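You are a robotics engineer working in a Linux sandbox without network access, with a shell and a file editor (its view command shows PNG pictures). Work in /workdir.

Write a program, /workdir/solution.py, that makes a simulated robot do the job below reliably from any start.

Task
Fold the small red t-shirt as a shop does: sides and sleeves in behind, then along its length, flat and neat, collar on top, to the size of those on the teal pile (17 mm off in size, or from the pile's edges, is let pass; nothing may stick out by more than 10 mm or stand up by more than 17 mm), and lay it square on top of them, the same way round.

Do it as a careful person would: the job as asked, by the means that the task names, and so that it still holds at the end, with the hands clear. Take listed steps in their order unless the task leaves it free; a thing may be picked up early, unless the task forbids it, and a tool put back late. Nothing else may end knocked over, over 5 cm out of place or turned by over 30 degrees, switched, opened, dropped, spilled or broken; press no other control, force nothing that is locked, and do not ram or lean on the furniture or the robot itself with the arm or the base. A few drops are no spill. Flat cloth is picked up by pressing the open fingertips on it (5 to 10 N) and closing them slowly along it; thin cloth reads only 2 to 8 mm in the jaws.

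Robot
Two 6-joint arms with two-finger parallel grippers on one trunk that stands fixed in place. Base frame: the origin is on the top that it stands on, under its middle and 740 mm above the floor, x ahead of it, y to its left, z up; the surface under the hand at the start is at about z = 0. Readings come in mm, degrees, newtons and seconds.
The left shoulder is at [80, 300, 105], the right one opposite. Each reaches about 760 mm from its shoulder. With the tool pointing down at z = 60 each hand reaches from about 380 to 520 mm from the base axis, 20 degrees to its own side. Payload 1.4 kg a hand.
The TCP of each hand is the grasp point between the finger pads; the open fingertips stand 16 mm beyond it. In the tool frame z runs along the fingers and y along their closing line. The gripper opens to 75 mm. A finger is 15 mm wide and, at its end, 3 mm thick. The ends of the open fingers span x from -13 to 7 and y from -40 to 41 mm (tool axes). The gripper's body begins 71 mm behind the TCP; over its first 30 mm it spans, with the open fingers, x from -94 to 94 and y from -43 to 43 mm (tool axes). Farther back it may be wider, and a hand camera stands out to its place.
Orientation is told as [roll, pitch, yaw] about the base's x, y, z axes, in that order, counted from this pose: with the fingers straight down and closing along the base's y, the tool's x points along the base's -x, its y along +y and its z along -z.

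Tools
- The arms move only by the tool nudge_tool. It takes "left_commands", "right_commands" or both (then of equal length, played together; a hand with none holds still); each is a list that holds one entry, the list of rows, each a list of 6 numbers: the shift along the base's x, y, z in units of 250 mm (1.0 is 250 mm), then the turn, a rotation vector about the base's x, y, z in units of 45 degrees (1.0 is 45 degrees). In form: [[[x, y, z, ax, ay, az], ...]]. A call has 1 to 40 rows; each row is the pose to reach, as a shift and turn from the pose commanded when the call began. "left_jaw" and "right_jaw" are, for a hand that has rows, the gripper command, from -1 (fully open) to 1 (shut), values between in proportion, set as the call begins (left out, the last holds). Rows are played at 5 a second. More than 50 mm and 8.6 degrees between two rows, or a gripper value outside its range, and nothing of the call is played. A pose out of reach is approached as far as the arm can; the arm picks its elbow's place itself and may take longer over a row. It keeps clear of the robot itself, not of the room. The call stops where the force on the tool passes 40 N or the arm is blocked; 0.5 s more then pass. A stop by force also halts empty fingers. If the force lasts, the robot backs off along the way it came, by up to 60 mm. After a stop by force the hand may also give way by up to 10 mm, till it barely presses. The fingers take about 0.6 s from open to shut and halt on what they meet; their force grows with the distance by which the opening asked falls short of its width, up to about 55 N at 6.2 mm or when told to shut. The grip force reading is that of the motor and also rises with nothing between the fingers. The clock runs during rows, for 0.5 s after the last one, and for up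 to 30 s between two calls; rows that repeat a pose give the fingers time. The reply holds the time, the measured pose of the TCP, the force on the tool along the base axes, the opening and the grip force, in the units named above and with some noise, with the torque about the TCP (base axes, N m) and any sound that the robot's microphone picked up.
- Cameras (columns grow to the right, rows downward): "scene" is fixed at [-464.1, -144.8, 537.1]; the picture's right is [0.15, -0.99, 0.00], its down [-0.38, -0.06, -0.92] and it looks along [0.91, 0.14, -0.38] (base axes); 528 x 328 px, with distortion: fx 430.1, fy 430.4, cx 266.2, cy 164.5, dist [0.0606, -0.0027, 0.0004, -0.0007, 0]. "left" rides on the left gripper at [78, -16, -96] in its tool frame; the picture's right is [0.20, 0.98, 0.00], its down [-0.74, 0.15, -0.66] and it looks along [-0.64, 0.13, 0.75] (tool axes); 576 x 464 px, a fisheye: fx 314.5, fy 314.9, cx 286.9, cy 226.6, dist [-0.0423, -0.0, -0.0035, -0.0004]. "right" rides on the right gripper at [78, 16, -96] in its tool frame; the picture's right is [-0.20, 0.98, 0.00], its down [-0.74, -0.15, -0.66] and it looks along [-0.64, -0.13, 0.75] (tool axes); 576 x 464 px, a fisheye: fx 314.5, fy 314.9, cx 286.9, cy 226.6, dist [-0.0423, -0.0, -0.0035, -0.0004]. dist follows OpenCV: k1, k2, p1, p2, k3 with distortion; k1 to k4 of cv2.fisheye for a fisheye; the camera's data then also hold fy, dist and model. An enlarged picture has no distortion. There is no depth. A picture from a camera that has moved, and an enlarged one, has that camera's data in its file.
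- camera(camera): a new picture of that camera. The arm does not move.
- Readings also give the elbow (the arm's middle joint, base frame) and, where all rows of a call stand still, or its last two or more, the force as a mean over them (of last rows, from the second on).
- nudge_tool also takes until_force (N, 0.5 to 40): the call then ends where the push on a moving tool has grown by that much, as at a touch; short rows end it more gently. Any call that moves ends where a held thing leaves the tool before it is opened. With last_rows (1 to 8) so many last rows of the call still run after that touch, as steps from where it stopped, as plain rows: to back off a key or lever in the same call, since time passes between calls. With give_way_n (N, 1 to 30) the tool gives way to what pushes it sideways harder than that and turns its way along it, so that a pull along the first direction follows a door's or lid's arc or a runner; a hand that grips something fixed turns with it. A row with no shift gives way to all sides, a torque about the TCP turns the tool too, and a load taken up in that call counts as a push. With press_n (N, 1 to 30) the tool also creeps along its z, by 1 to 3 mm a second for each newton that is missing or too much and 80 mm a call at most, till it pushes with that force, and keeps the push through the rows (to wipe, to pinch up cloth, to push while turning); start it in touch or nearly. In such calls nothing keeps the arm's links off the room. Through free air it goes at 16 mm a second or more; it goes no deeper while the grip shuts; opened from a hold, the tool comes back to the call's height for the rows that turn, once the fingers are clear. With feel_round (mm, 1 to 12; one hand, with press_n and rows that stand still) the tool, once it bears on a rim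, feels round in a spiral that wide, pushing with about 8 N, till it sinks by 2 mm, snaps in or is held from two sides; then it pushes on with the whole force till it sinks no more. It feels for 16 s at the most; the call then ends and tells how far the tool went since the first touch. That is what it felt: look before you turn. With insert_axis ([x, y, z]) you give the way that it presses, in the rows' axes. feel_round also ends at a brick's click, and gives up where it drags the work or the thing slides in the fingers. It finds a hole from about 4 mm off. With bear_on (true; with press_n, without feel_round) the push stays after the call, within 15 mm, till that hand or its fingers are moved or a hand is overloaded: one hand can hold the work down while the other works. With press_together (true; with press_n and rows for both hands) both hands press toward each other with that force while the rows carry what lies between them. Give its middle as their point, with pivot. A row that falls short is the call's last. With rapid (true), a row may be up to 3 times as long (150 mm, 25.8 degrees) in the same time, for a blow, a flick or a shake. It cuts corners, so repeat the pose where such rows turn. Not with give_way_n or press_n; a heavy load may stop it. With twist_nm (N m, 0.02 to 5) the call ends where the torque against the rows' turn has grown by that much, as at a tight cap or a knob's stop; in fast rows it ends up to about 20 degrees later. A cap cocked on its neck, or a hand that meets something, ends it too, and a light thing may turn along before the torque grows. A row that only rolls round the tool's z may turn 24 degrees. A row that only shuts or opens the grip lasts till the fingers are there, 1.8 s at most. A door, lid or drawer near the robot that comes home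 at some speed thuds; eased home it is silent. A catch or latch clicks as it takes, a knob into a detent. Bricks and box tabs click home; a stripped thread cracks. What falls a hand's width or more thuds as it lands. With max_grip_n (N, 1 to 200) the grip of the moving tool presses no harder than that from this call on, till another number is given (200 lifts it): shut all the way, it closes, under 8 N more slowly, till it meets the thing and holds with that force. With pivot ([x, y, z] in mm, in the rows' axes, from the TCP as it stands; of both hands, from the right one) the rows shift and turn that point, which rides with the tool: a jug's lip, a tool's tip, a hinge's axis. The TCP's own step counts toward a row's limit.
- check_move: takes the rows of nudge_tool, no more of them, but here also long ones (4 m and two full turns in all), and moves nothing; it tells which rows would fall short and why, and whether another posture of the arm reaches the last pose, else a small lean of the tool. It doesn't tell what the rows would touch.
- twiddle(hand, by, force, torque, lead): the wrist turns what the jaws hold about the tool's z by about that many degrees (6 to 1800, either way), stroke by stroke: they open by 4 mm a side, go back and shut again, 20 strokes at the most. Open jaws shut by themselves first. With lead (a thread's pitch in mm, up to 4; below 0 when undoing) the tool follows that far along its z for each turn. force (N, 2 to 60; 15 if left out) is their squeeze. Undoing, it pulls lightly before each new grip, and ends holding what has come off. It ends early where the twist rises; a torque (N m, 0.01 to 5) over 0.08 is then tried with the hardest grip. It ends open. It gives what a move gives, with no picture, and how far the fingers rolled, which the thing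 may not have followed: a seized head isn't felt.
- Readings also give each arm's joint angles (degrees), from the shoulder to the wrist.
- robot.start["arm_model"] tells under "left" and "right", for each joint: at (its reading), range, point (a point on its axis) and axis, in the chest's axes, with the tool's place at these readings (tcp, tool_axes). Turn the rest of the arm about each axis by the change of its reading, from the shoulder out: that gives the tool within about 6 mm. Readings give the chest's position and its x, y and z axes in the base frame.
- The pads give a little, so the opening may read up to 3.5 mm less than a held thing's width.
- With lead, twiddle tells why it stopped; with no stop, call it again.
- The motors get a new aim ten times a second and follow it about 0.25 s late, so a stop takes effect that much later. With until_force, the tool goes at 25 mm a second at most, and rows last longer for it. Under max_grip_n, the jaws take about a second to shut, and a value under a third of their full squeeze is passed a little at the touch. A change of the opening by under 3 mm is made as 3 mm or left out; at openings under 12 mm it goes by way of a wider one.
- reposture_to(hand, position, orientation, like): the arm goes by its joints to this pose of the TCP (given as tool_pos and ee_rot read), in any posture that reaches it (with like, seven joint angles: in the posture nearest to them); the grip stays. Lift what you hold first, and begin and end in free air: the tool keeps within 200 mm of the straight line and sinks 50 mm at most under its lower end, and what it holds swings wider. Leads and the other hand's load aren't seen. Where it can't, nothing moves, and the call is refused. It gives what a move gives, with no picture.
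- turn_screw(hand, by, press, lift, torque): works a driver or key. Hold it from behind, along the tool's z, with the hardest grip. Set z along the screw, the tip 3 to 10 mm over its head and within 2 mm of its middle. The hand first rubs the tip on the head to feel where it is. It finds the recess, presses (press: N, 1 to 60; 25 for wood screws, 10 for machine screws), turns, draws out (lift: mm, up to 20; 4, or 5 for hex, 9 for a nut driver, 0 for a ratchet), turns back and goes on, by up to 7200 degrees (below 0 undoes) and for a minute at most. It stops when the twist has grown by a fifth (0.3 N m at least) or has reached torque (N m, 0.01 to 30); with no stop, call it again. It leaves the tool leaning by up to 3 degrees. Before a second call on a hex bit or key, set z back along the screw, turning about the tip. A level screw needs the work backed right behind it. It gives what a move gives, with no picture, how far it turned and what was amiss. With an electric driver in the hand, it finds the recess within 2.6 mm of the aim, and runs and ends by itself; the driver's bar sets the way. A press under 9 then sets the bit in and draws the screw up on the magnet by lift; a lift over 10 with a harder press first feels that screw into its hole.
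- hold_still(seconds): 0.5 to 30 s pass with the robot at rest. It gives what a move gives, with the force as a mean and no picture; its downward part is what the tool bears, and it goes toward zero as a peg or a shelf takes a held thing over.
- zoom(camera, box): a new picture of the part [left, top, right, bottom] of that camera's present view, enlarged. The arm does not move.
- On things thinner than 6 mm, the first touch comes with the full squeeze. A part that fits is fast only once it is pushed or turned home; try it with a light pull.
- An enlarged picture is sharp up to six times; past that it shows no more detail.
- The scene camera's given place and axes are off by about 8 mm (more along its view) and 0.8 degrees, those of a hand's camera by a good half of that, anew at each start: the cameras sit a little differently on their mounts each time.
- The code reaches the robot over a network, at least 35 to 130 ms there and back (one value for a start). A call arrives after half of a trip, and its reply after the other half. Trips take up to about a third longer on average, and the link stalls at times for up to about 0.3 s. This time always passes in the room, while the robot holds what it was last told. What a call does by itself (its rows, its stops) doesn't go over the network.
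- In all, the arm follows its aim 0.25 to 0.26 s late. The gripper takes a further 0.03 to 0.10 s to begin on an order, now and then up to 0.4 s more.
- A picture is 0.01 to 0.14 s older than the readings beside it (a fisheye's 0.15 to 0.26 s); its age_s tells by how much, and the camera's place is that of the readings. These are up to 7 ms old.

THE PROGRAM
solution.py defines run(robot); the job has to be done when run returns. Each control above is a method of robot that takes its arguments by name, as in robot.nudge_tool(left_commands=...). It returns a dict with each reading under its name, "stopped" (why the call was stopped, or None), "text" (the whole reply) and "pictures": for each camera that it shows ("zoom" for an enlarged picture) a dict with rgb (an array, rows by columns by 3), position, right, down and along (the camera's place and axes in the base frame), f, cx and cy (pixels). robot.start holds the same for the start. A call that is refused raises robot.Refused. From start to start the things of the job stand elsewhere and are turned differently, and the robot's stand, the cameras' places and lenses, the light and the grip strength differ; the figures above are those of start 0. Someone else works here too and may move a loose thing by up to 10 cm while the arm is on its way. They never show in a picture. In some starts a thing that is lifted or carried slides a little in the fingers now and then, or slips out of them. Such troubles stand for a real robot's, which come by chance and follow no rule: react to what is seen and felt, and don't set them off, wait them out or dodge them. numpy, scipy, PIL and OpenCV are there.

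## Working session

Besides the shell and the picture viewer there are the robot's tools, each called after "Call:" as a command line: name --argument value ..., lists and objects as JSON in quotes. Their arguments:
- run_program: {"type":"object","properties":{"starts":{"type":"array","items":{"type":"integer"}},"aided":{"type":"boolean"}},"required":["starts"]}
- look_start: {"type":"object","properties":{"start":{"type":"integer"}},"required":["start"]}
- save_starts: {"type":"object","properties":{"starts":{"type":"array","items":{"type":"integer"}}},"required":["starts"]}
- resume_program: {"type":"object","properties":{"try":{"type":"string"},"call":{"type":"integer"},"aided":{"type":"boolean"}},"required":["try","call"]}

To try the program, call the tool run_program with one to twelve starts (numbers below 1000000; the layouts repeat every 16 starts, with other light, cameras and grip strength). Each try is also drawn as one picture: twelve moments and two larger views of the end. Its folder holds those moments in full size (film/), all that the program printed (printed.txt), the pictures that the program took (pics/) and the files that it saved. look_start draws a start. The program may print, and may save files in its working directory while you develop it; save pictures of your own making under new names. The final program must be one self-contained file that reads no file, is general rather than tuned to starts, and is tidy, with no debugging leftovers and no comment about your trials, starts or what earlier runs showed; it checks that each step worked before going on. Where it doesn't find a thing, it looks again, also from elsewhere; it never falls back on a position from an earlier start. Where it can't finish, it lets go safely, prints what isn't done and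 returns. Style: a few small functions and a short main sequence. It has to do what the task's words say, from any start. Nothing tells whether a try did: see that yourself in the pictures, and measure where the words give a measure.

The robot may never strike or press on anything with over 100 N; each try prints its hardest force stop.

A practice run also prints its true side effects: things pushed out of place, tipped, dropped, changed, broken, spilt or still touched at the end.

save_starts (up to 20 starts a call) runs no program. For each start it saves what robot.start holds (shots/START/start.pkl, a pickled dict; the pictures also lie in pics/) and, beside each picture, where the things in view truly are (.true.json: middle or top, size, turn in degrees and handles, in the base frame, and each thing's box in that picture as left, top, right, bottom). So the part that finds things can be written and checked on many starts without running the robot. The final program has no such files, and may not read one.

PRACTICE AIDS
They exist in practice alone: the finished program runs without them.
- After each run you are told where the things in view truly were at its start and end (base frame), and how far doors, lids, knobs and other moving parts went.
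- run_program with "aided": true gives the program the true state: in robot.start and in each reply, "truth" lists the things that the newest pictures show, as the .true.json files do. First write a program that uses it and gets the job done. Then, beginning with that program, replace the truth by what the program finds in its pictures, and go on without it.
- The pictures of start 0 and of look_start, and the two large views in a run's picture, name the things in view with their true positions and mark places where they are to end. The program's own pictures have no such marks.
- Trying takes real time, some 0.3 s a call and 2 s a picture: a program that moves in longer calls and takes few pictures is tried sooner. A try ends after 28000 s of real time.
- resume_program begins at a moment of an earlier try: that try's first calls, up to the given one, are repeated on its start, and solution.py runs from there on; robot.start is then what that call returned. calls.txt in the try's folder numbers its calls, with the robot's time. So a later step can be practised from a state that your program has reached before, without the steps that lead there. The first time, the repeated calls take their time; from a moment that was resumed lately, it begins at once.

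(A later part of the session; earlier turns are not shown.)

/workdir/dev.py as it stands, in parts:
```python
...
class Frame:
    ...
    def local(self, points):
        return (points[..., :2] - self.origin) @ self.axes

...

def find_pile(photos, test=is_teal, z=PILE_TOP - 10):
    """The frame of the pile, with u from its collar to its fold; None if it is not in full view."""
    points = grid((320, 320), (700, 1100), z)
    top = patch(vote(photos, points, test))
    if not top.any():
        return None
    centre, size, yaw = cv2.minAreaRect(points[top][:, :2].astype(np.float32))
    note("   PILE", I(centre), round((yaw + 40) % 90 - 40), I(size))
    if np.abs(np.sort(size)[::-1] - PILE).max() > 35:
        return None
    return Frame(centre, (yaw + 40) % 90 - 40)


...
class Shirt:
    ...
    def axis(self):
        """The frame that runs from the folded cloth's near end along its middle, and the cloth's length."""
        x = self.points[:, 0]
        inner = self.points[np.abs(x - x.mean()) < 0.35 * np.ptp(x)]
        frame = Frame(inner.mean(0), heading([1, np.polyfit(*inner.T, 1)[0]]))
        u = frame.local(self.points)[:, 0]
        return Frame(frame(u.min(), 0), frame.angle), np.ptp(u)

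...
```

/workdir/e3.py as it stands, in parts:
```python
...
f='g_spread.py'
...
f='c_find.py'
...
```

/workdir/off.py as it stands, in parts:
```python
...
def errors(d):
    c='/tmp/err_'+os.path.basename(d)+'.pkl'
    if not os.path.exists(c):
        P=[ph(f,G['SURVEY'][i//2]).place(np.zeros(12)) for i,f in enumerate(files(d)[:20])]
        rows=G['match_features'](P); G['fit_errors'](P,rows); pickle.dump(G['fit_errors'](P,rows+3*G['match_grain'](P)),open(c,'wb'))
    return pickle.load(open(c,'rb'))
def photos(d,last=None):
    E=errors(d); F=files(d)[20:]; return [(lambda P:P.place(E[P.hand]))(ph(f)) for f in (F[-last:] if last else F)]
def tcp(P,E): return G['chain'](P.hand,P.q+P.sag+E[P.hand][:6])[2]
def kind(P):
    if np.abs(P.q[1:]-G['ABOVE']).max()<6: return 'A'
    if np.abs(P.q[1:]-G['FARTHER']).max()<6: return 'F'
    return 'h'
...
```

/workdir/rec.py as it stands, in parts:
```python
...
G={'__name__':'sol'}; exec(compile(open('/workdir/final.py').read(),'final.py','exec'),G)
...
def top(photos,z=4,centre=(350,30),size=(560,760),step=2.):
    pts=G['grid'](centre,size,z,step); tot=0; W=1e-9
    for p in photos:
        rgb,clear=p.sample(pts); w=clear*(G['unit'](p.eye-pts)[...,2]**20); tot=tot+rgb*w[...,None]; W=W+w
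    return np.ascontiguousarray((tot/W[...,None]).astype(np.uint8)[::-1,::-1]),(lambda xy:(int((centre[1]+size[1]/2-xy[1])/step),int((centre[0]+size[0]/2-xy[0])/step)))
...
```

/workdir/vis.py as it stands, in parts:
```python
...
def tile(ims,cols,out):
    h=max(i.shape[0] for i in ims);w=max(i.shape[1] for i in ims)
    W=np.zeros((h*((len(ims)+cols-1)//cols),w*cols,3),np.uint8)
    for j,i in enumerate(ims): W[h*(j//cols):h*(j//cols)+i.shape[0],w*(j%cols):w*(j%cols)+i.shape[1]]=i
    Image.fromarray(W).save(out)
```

```bash
cd /workdir && cat > o1.py <<'EOF'
from off import *
def groups(P):
    """close looks"""
    k=''.join(kind(p) for p in P); out=[]
    for i in range(len(P)-5):
        if k[i:i+6]=='AAAAFF': out.append((i,P[i:i+6]))
    return out,k
ims=[]
for s in range(132,144):
    d=f'runs/039_start{s}'; P=photos(d,110); g,k=groups(P); h=k.rfind('hhhhhh'); E=errors(d)
    before=[x for x in g if x[0]<h][-1][1]; after=[x[1] for x in g if x[0]>h]
    pile=G['find_pile'](before)
    dr=[round(float(G['dragged'](P[h+2*i:h+2*i+2],pile))) for i in range(3)]
    t=[pile.local(tcp(p,E)) for p in P[h:h+6]]
    def ext(ps,test,z):
        pts=G['grid']((420,30),(500,500),z); m=G['patch'](G['vote'](ps,pts,test)); u,v=pile.local(pts[m]).T
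        return [int(x) for x in (u.min(),u.max(),v.min(),v.max())]
    red=lambda c:G['is_red'](c)
    print(s,'pile',pile.origin.round(),round(pile.angle),'teal',ext(before,G['is_teal'],32),'pack',ext(before,red,18),'drag',dr,'hands',np.round(t[-2:]).astype(int).tolist(),'red',ext(after[0],red,56),ext(after[-1],red,56))
    a,px=top(before,32,(340,20),(560,360)); b,px2=top(after[-1],45,(340,20),(560,360))
    for im in a,b:
        c=[px(pile(x*111.5,y*92.5)) for x,y in((1,1),(1,-1),(-1,-1),(-1,1))]; cv2.polylines(im,[np.array(c)],True,(255,255,0),1)
    cv2.putText(a,str(s),(2,14),0,.5,(255,255,255)); ims+=[a,b]
vis.tile(ims,8,'/tmp/v.png')
EOF
python3 o1.py
```

```text
132 pile [418.  18.] 0 teal [-106, 106, -92, 92] pack [-248, -144, -118, 72] drag [22, 23, 22] hands [[119, 81], [119, -81]] red [-78, 150, -92, 94] [-76, 148, -92, 94]
133 pile [422. -11.] -5 teal [-109, 109, -90, 90] pack [-258, -141, -113, 77] drag [6, 5, 4] hands [[100, 79], [100, -78]] red [-94, 127, -91, 89] [-98, 126, -91, 89]
134 pile [435.  15.] -1 teal [-106, 106, -92, 92] pack [-266, -157, -114, 73] drag [1, 3, 3] hands [[99, 83], [100, -80]] red [-103, 126, -100, 93] [-103, 127, -98, 92]
135 pile [432. -16.] -4 teal [-107, 107, -94, 94] pack [-269, -154, -99, 95] drag [13, 14, 14] hands [[106, 84], [106, -86]] red [-91, 132, -100, 96] [-95, 133, -102, 96]
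136 pile [430. -13.] -5 teal [-108, 108, -92, 92] pack [-266, -153, -102, 86] drag [3, 4, 3] hands [[97, 83], [98, -80]] red [-108, 119, -94, 96] [-108, 119, -94, 96]
137 pile [421.  -0.] -2 teal [-107, 107, -90, 90] pack [-253, -148, -105, 95] drag [13, 16, 14] hands [[115, 88], [115, -82]] red [-96, 141, -94, 100] [-98, 156, -92, 102]
138 pile [427.  -3.] -4 teal [-108, 108, -91, 91] pack [-261, -139, -104, 80] drag [0, 0, 0] hands [[93, 80], [95, -78]] red [-104, 119, -92, 96] [-105, 118, -93, 94]
139 pile [425. -15.] -5 teal [-110, 110, -93, 93] pack [-263, -152, -102, 86] drag [5, 5, 5] hands [[103, 81], [102, -83]] red [-93, 131, -96, 93] [-92, 131, -96, 94]
140 pile [416.  -4.] -2 teal [-108, 108, -92, 92] pack [-248, -141, -102, 96] drag [12, 13, 13] hands [[104, 88], [107, -86]] red [-95, 129, -96, 94] [-93, 127, -98, 95]
141 pile [415. -16.] -4 teal [-106, 106, -93, 93] pack [-250, -146, -97, 89] drag [2, 3, 2] hands [[78, 83], [81, -80]] red [-118, 100, -91, 102] [-116, 100, -91, 102]
142 pile [420. -15.] -4 teal [-105, 105, -93, 93] pack [-256, -146, -100, 87] drag [30, 29, 18] hands [[126, 78], [128, -83]] red [-76, 149, -102, 96] [-78, 150, -102, 95]
143 pile [425.   1.] -2 teal [-107, 107, -90, 90] pack [-257, -152, -106, 83] drag [5, 6, 4] hands [[97, 86], [100, -79]] red [-95, 124, -90, 103] [-95, 125, -91, 102]
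```

View /tmp/v.png

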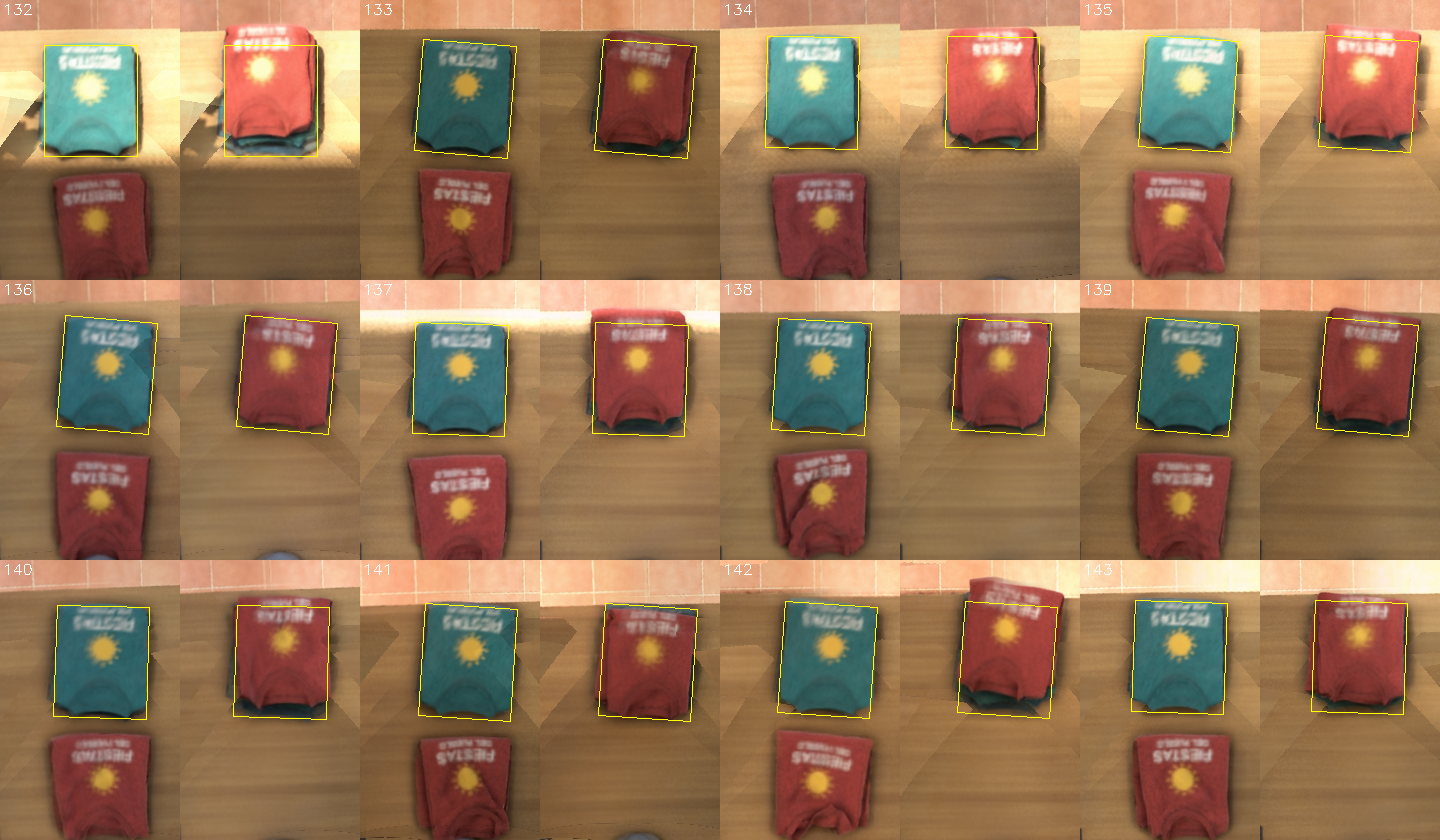

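```bash
cd /workdir && cat > o2.py <<'EOF'
from off import *
ims=[]
for s in range(132,144):
    d=f'runs/039_start{s}'; P=photos(d,60); k=''.join(kind(p) for p in P); i=k.rfind('FF')+2
    L=[p for p in P[i:] if p.hand=='left']; tr=[L[j:j+3] for j in range(0,len(L),3)]
    if s in(132,137): tr=tr[:1]
    if s==142: tr=tr[:5]
    out=[]
    for n,t in enumerate(tr):
        pts=G['grid']((320,320),(700,1100),52); m=G['patch'](G['vote'](t,pts,lambda c:G['is_teal'](c)|G['is_red'](c)))
        c,sz,yaw=cv2.minAreaRect(pts[m][:,:2].astype(np.float32)); out.append(f"({c[0]:.0f},{c[1]:.0f},{(yaw+40)%90-40:.0f}|{max(sz):.0f}x{min(sz):.0f})")
        if s==142 or n==len(tr)-1:
            im,px=top(t,48,c,(300,280),1.25); cv2.putText(im,f'{s}.{n}',(2,14),0,.5,(255,255,255)); ims.append(im)
    print(s,*out)
vis.tile(ims,6,'/tmp/v.png')
EOF
python3 o2.py; cat src/z_dev.py | head -60; for s in 132 137 141; do stat -c '%y' runs/039_start$s/printed.txt runs/039_start$s/pics/002_left.png $(ls -t runs/039_start$s/pics/*.png | head -1) | cut -c12-19 | tr '\n' ' '; echo; done; awk '$2>1380' runs/039_start142/calls.txt | awk '{printf "%s:%s%s ", $1,$2,($4=="camera"?"C":"")}'; ls runs/039_start142/film
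```

```text
132 (438,29,-1|259x193)
133 (429,-6,-9|244x195) (417,152,13|235x190) (379,147,11|223x186) (356,338,4|222x177) (339,433,15|224x176) (320,529,8|224x174)
134 (444,17,0|236x206) (420,152,18|229x195) (380,136,19|226x194) (366,380,-11|231x187) (370,503,5|237x187) (341,622,19|243x188)
135 (441,-19,-6|248x199) (420,151,17|235x198) (381,144,17|226x197) (357,311,3|228x194) (351,392,4|225x197) (357,476,-8|235x195) (222,496,-7|224x197)
136 (438,-14,-6|230x194) (412,141,16|227x189) (364,132,16|226x191) (290,386,16|227x187) (248,515,21|228x187) (207,620,21|229x187)
137 (437,-7,-4|258x222)
138 (430,-3,-8|235x191) (415,146,16|224x196) (369,136,15|224x194) (372,321,-13|224x190) (384,419,0|224x186) (382,515,9|234x191) (362,515,10|225x190)
139 (432,-14,-6|247x187) (411,152,16|237x190) (368,143,12|220x188) (344,355,2|221x184) (325,462,16|231x183) (303,562,16|238x188)
140 (423,3,0|242x206) (391,157,19|234x201) (348,144,21|222x200) (336,311,-8|223x189) (343,396,1|225x187) (347,485,-4|228x189) (217,503,-7|224x190)
141 (408,-11,-5|219x191) (381,152,17|222x188) (321,138,15|229x188) (338,325,-22|222x190) (366,416,-9|223x188) (371,502,4|222x197) (336,501,10|222x196)
142 (442,-11,-8|256x194) (435,78,6|250x187) (438,80,6|253x187) (428,154,14|251x187) (433,219,16|263x205)
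143 (432,4,-6|232x202) (418,155,14|227x198) (372,148,12|218x196) (349,371,-5|230x193) (358,485,1|231x195) (355,593,4|238x196)


# ================= development harness
import os, pickle, time, traceback, inspect
START = int(os.getcwd().split("start")[-1])
_log = open("log.txt", "w"); _recs = []; _t0 = time.time(); _n = [0]
def I(v): return ",".join(str(int(round(x))) for x in v)
def note(*a): print(*a, file=_log, flush=True)
def _where(): return "/".join(f.function for f in inspect.stack(0)[::-1] if f.filename.endswith("solution.py") and f.function[0] not in "_<" and f.function not in ("run", "follow", "look", "go", "carry", "stay", "photo", "nudge"))
def _truth(r):
    for t in r.get("truth") or []:
        if "red" in t["name"]: return t
_nudge, _photo, _run = Rig.nudge, Rig.photo, run
SCENE = True; CAP = 7200
def _nt(t):
    if t: note("   truth", *[I(c) for c in t["own_corners"]], "neck", I(t["neck"]), "open", t["lies_open"], "top", t["top_z"])
def _save(rec):
    with open("recs.pkl", "ab") as f: pickle.dump(rec, f)
def _nudge2(self, rows, jaws=None, **o):
    if time.time() - _t0 > CAP: raise TimeoutError
    t = time.time(); _n[0] += 1; _nudge(self, rows, jaws, **o); r = self.state
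    note(f"#{_n[0]} t={r['time']:.0f} real {time.time()-t:.0f}/{time.time()-_t0:.0f} {_where()} n={len(list(rows.values())[0])}",
         *[f"| {h[0]} {I(self.place(h))} {I(r[h+'_ee_rot'])} F{I(r[h+'_force'])} w{r[h+'_width']:.1f} g{r[h+'_grip_force']:.0f}" for h in rows], r["stopped"] or "")
    ex = [l for l in r["text"].split("\n") if not l.startswith(("time", "left_", "right_", "chest", "left joints", "right joints", "stops so"))]
    if ex: note("   TEXT", str(ex)[:300])
    if SCENE and any(self.holds(h) for h in HANDS) and max(self.place(h)[2] for h in HANDS if self.holds(h)) > 60 and "pinch" not in _where() and len(list(rows.values())[0]) > 1:
        _n[0] += 1; p = self.robot.camera(camera="scene"); _save(dict(n=_n[0], scene=cv2.imencode(".jpg", p["pictures"]["scene"]["rgb"])[1], where=_where(), truth=p.get("truth"))); _nt(_truth(p))
def _photo2(self, hand):
    _n[0] += 1; r = self.robot.camera(camera=hand); pic = dict(r["pictures"][hand])
    photo = Photo(hand, self.reading(hand), pic).place(self.errors[hand])
    pic["rgb"] = cv2.imencode(".png", pic["rgb"])[1]
    _save(dict(n=_n[0], hand=hand, q=photo.q, pic=pic, errors=self.errors, where=_where(), truth=r.get("truth"), places={h: self.place(h) for h in HANDS}))
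    t = _truth(r)
    if "calibrate" not in _where(): _nt(t)
    return photo
_pinch, _let_go = pinch, let_go
def _close(rig, hands, tag):
    for h in hands:
        _n[0] += 1; p = rig.robot.camera(camera=h); _save(dict(n=_n[0], close=cv2.imencode(".jpg", p["pictures"][h]["rgb"])[1], hand=h, tag=tag, where=_where(), truth=p.get("truth")))
    _nt(_truth(p))
def pinch(rig, grips, *a, **k):
    _save(dict(n=_n[0], grips={h: (g[:2], g[3]) for h, g in grips.items()})); _pinch(rig, grips, *a, **k)
    if SCENE and any(w in _where() for w in ("fold_", "stack", "hem")): _close(rig, grips, "pinched")
def let_go(rig, hands, *a, **k):
    if SCENE and any(w in _where() for w in ("fold_", "stack", "hem")): _close(rig, hands, "placed")
    _let_go(rig, hands, *a, **k)
Rig.nudge, Rig.photo = _nudge2, _photo2
def run(robot):
    try: _run(robot)
    except Exception as e: note('EXC', repr(e), [f'{f.name}:{f.lineno}' for f in traceback.extract_tb(e.__traceback__)]); print("EXC", repr(e)[:100])
02:22:56 00:00:00 00:00:00 
01:48:16 00:00:00 00:00:00 
01:57:31 00:00:00 00:00:00 
725:1381.2 726:1382.6 727:1383.6 728:1385.1 729:1386.4 730:1387.4 731:1388.7 732:1393.0 733:1393.0C 734:1393.1C 735:1394.5 736:1394.6C 737:1394.7C 738:1396.9 739:1396.9C 740:1397.0C 741:1399.5 742:1402.7 743:1402.8C 744:1404.6 745:1404.6C 746:1406.4 747:1406.5C 748:1408.2 749:1411.1 750:1412.5 751:1413.5 752:1414.7 753:1416.0 754:1417.2 755:1419.0 756:1422.0 757:1424.0 758:1424.1C 759:1425.9 760:1425.9C 761:1427.7 762:1427.8C 763:1430.1 764:1434.9 765:1436.5 766:1437.8 767:1439.3 768:1443.5 769:1445.5 770:1445.5C 771:1447.2 772:1447.3C 773:1449.1 774:1449.1C 775:1450.4 776:1454.0 777:1455.6 778:1456.6 779:1458.0 780:1459.0 781:1460.2 782:1461.8 783:1465.2 784:1467.2 785:1467.3C 786:1469.1 787:1469.1C 788:1470.9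 789:1471.0C 790:1477.2 791:1478.6 792:1479.6 793:1480.7 794:1481.9 795:1483.5 796:1485.1 797:1492.0 798:1492.0C 799:1493.6 800:1493.7C 801:1495.5 802:1495.5C 803:1499.1 804:1499.2C 805:1500.8 806:1500.8C 807:1502.4 808:1502.6C 809:1504.2 810:1504.2C 811:1505.8 812:1505.9C 813:1507.5 814:1507.5C 815:1510.0 816:1512.8 817:1512.9C 818:1514.5 819:1514.5C 820:1516.3 821:1516.4C 822:1522.3 823:1523.7 824:1524.9 825:1527.7 826:1528.5 827:1529.4 828:1530.8 829:1536.0 830:1536.1C 831:1537.9 832:1537.9C 833:1539.7 834:1539.8C 835:1542.0 00_0s.png
01_42s.png
02_102s.png
03_161s.png
04_246s.png
05_339s.png
06_540s.png
07_745s.png
08_929s.png
09_1087s.png
10_1344s.png
11_1542s.png
```

View /tmp/v.png

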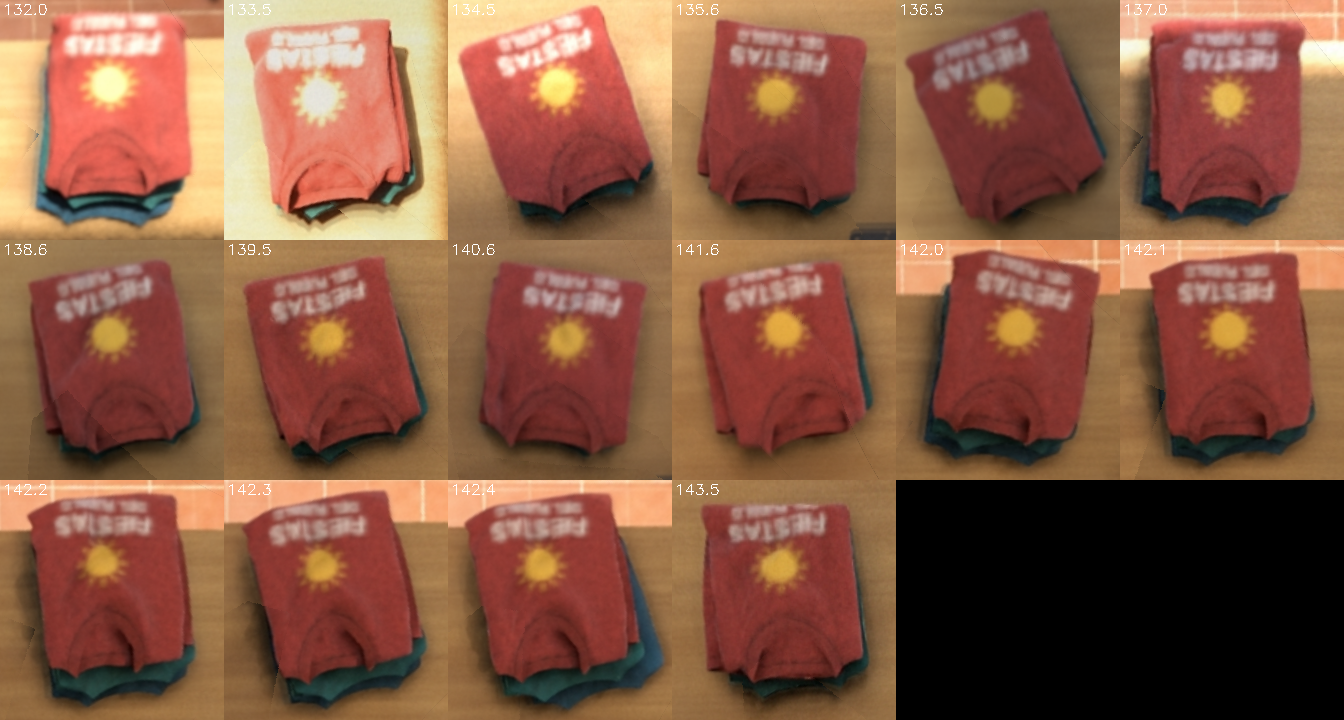

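```bash
cd /workdir && cat > o3.py <<'EOF'
from off import *
ims=[]
for s in (132,137,142,140,135,141):
    d=f'runs/039_start{s}'; P=photos(d,60); k=''.join(kind(p) for p in P); i=k.rfind('FF')+2; E=errors(d); h=k.rfind('hhhhhh')
    print(s,[np.round(tcp(p,E)[2]) for p in P[h:h+6]], np.round(E['left'][:6],1), np.round(E['right'][:6],1))
    for t,z,test in (P[i:i+3],52,lambda c:G['is_teal'](c)|G['is_red'](c)),(P[i-6:i],56,G['is_red']):
        pts=G['grid']((450,0),(400,340),z); m=G['patch'](G['vote'](t,pts,test))[::-1,::-1]
        im,px=top(t,z,(450,0),(400,340)); cv2.drawContours(im,cv2.findContours(np.ascontiguousarray(m).astype(np.uint8),0,1)[0],-1,(0,0,255),1); cv2.putText(im,str(s),(2,14),0,.5,(0,0,0)); ims.append(cv2.resize(im,None,fx=1.4,fy=1.4))
vis.tile(ims,6,'/tmp/v.png')
EOF
python3 o3.py; for s in $(seq 132 143); do stat -c '%y' runs/039_start$s/printed.txt runs/039_start$s/film.png runs/039_start$s/calls.txt | cut -c12-16 | tr '\n' ' '; tail -1 runs/039_start$s/calls.txt; done
```

```text
132 [np.float64(92.0), np.float64(92.0), np.float64(78.0), np.float64(83.0), np.float64(72.0), np.float64(72.0)] [-1.2 -0.  -0.3  1.7 -0.1 -0.5] [ 1.  -0.2 -0.5  0.5  1.3 -1. ]
137 [np.float64(91.0), np.float64(93.0), np.float64(77.0), np.float64(80.0), np.float64(73.0), np.float64(75.0)] [-0.1 -0.2 -0.2  1.2 -0.2  0.7] [-0.1 -0.1 -0.5  1.1  0.9  2.5]
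142 [np.float64(89.0), np.float64(92.0), np.float64(81.0), np.float64(87.0), np.float64(65.0), np.float64(67.0)] [-1.6  0.2  0.3  5.9 -0.5  2.3] [-0.4  0.2  0.2  4.6 -1.5 -0.7]
140 [np.float64(90.0), np.float64(92.0), np.float64(76.0), np.float64(81.0), np.float64(71.0), np.float64(66.0)] [-2.9 -0.1 -0.1  4.2  0.8  2.2] [ 3.  -0.2 -0.8 -1.5  2.5  1.3]
135 [np.float64(91.0), np.float64(92.0), np.float64(76.0), np.float64(75.0), np.float64(72.0), np.float64(71.0)] [ 0.6  0.1 -0.7  2.3  3.5  1.3] [ 0.4 -0.2 -0.3  1.1  1.2  2.7]
141 [np.float64(91.0), np.float64(91.0), np.float64(79.0), np.float64(79.0), np.float64(70.0), np.float64(77.0)] [-1.2 -0.1 -1.1 -0.3  2.9 -1.9] [ 2.1 -0.2 -1.1 -4.5  1.4  4.1]
02:22 00:00 00:00 643 1113.1 s nudge_tool
00:46 00:00 00:00 556 900.7 s nudge_tool
01:11 00:00 00:00 881 1626.9 s nudge_tool
00:46 00:00 00:00 655 1107.3 s nudge_tool
00:46 00:00 00:00 528 832.3 s nudge_tool
01:48 00:00 00:00 470 743.2 s nudge_tool
00:46 00:00 00:00 689 1240.0 s nudge_tool
01:00 00:00 00:00 645 1146.2 s nudge_tool
00:46 00:00 00:00 680 1185.2 s nudge_tool
01:57 00:00 00:00 1040 1914.6 s camera
03:19 00:00 00:00 835 1542.0 s nudge_tool
00:46 00:00 00:00 586 980.9 s nudge_tool
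```

View /tmp/v.png

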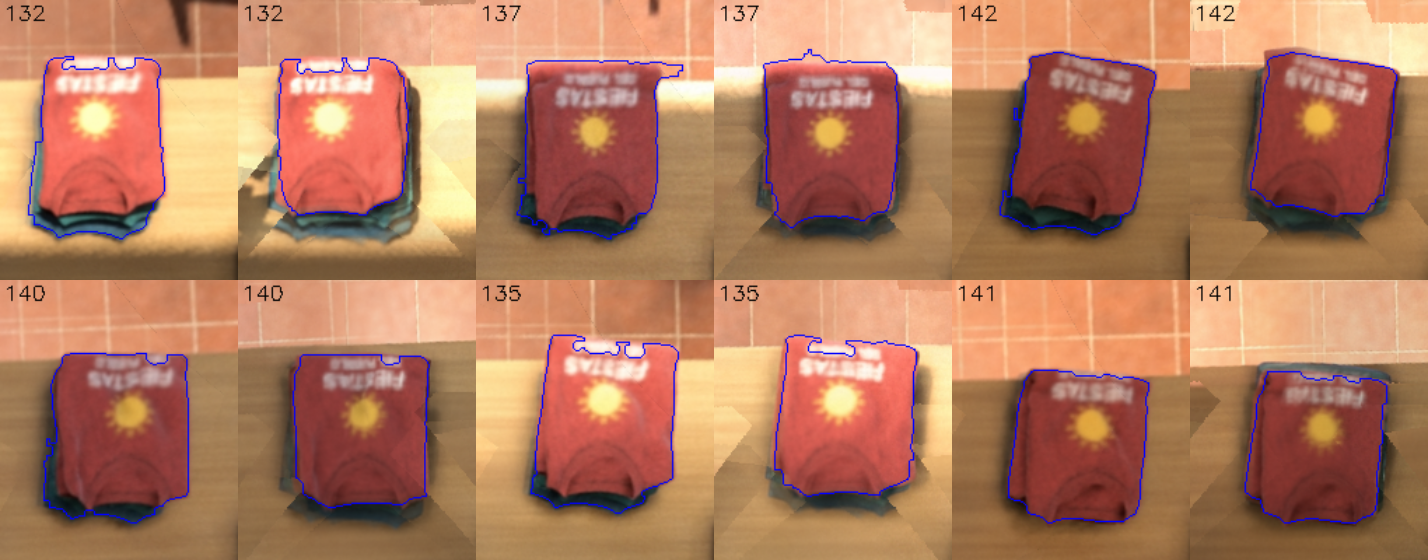

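```bash
cd /workdir && cat > o4.py <<'EOF'
from off import *
S=G['Shirt']; ims=[]
for s in range(132,144):
    d=f'runs/039_start{s}'; P=photos(d,125); k=''.join(kind(p) for p in P); h=k.rfind('hhhhhh'); E=errors(d)
    pile=G['find_pile'](P[h-8:h-2]); pk=S(P[h-2:h],8); fr,L=pk.axis()
    D=G['dragged'](P[h+4:h+6],pile); hands=np.mean([pile.local(tcp(p,E))[0] for p in P[h+4:h+6]])
    # last strip overview
    j=max(i for i in range(h-8) if P[i].hand=='left' and P[i+1].hand=='right' and k[i:i+2]=='AA' and abs(P[i].q[0]-3)<3 and k[i+2]!='F' and len(S(P[i:i+2],8).points)>100 and np.ptp(S(P[i:i+2],8).points[:,0])>380)
    st=S(P[j:j+2],8); f,l=st.axis(); u,v=f.local(st.points).T
    e=[(v[abs(u-a)<4].max(),v[abs(u-a)<4].min()) for a in (25,70,140,215,290,l-75,l-50)]
    print(s,'len',round(L),'hands-D',round(hands-D),'len-start',round(L/2-6-(hands-D)),'| strip',round(l),'mid',[round((a+b)/2) for a,b in e],'w',[round(a-b) for a,b in e])
    a,px=top(P[j:j+2],8,(300,0),(520,300)); cv2.line(a,px(f(0,0)),px(f(l,0)),(255,255,0),1); cv2.putText(a,str(s),(2,14),0,.5,(255,255,255))
    b,px=top(P[j+2:j+8],22,(170,0),(300,280),1.16); cv2.line(b,px(f(0,0)),px(f(l,0)),(255,255,0),1)
    ims.append(np.hstack([a[:259],b[:259]]))
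vis.tile(ims,4,'/tmp/v.png')
EOF
python3 o4.py
```

```text
132 len 232 hands-D 97 len-start 13 | strip 430 mid [-3, 0, 0, -1, 1, -2, -2] w [166, 172, 178, 178, 172, 172, 170]
133 len 230 hands-D 96 len-start 14 | strip 439 mid [-2, -2, 1, 1, 0, 0, 0] w [164, 170, 174, 170, 170, 160, 158]
134 len 230 hands-D 96 len-start 12 | strip 450 mid [0, -2, 0, -1, 3, 0, -6] w [159, 169, 177, 177, 183, 189, 181]
135 len 229 hands-D 92 len-start 16 | strip 440 mid [1, 2, -1, -2, 2, -1, -3] w [170, 180, 184, 186, 178, 176, 176]
136 len 227 hands-D 95 len-start 12 | strip 440 mid [-1, 0, 0, 2, -2, -1, -2] w [168, 176, 178, 180, 180, 180, 174]
137 len 238 hands-D 100 len-start 13 | strip 441 mid [1, 0, -1, 2, 0, -1, 0] w [174, 182, 182, 184, 178, 170, 166]
138 len 230 hands-D 94 len-start 15 | strip 448 mid [1, 2, -1, 0, 2, -2, -3] w [152, 160, 170, 172, 172, 158, 156]
139 len 233 hands-D 98 len-start 13 | strip 440 mid [-4, -2, 1, -1, 1, -1, 0] w [166, 172, 174, 176, 174, 164, 162]
140 len 228 hands-D 92 len-start 16 | strip 443 mid [0, 1, 1, -1, -1, 2, -3] w [168, 180, 186, 190, 180, 178, 178]
141 len 194 hands-D 78 len-start 13 | strip 432 mid [-1, -1, 0, 0, 1, -2, 1] w [164, 168, 168, 166, 166, 158, 156]
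142 len 236 hands-D 109 len-start 2 | strip 438 mid [0, 0, 0, 1, 2, -2, -1] w [170, 176, 178, 174, 174, 164, 162]
143 len 222 hands-D 94 len-start 11 | strip 440 mid [1, -2, -1, 2, 1, -4, -6] w [160, 168, 172, 168, 174, 162, 156]
```

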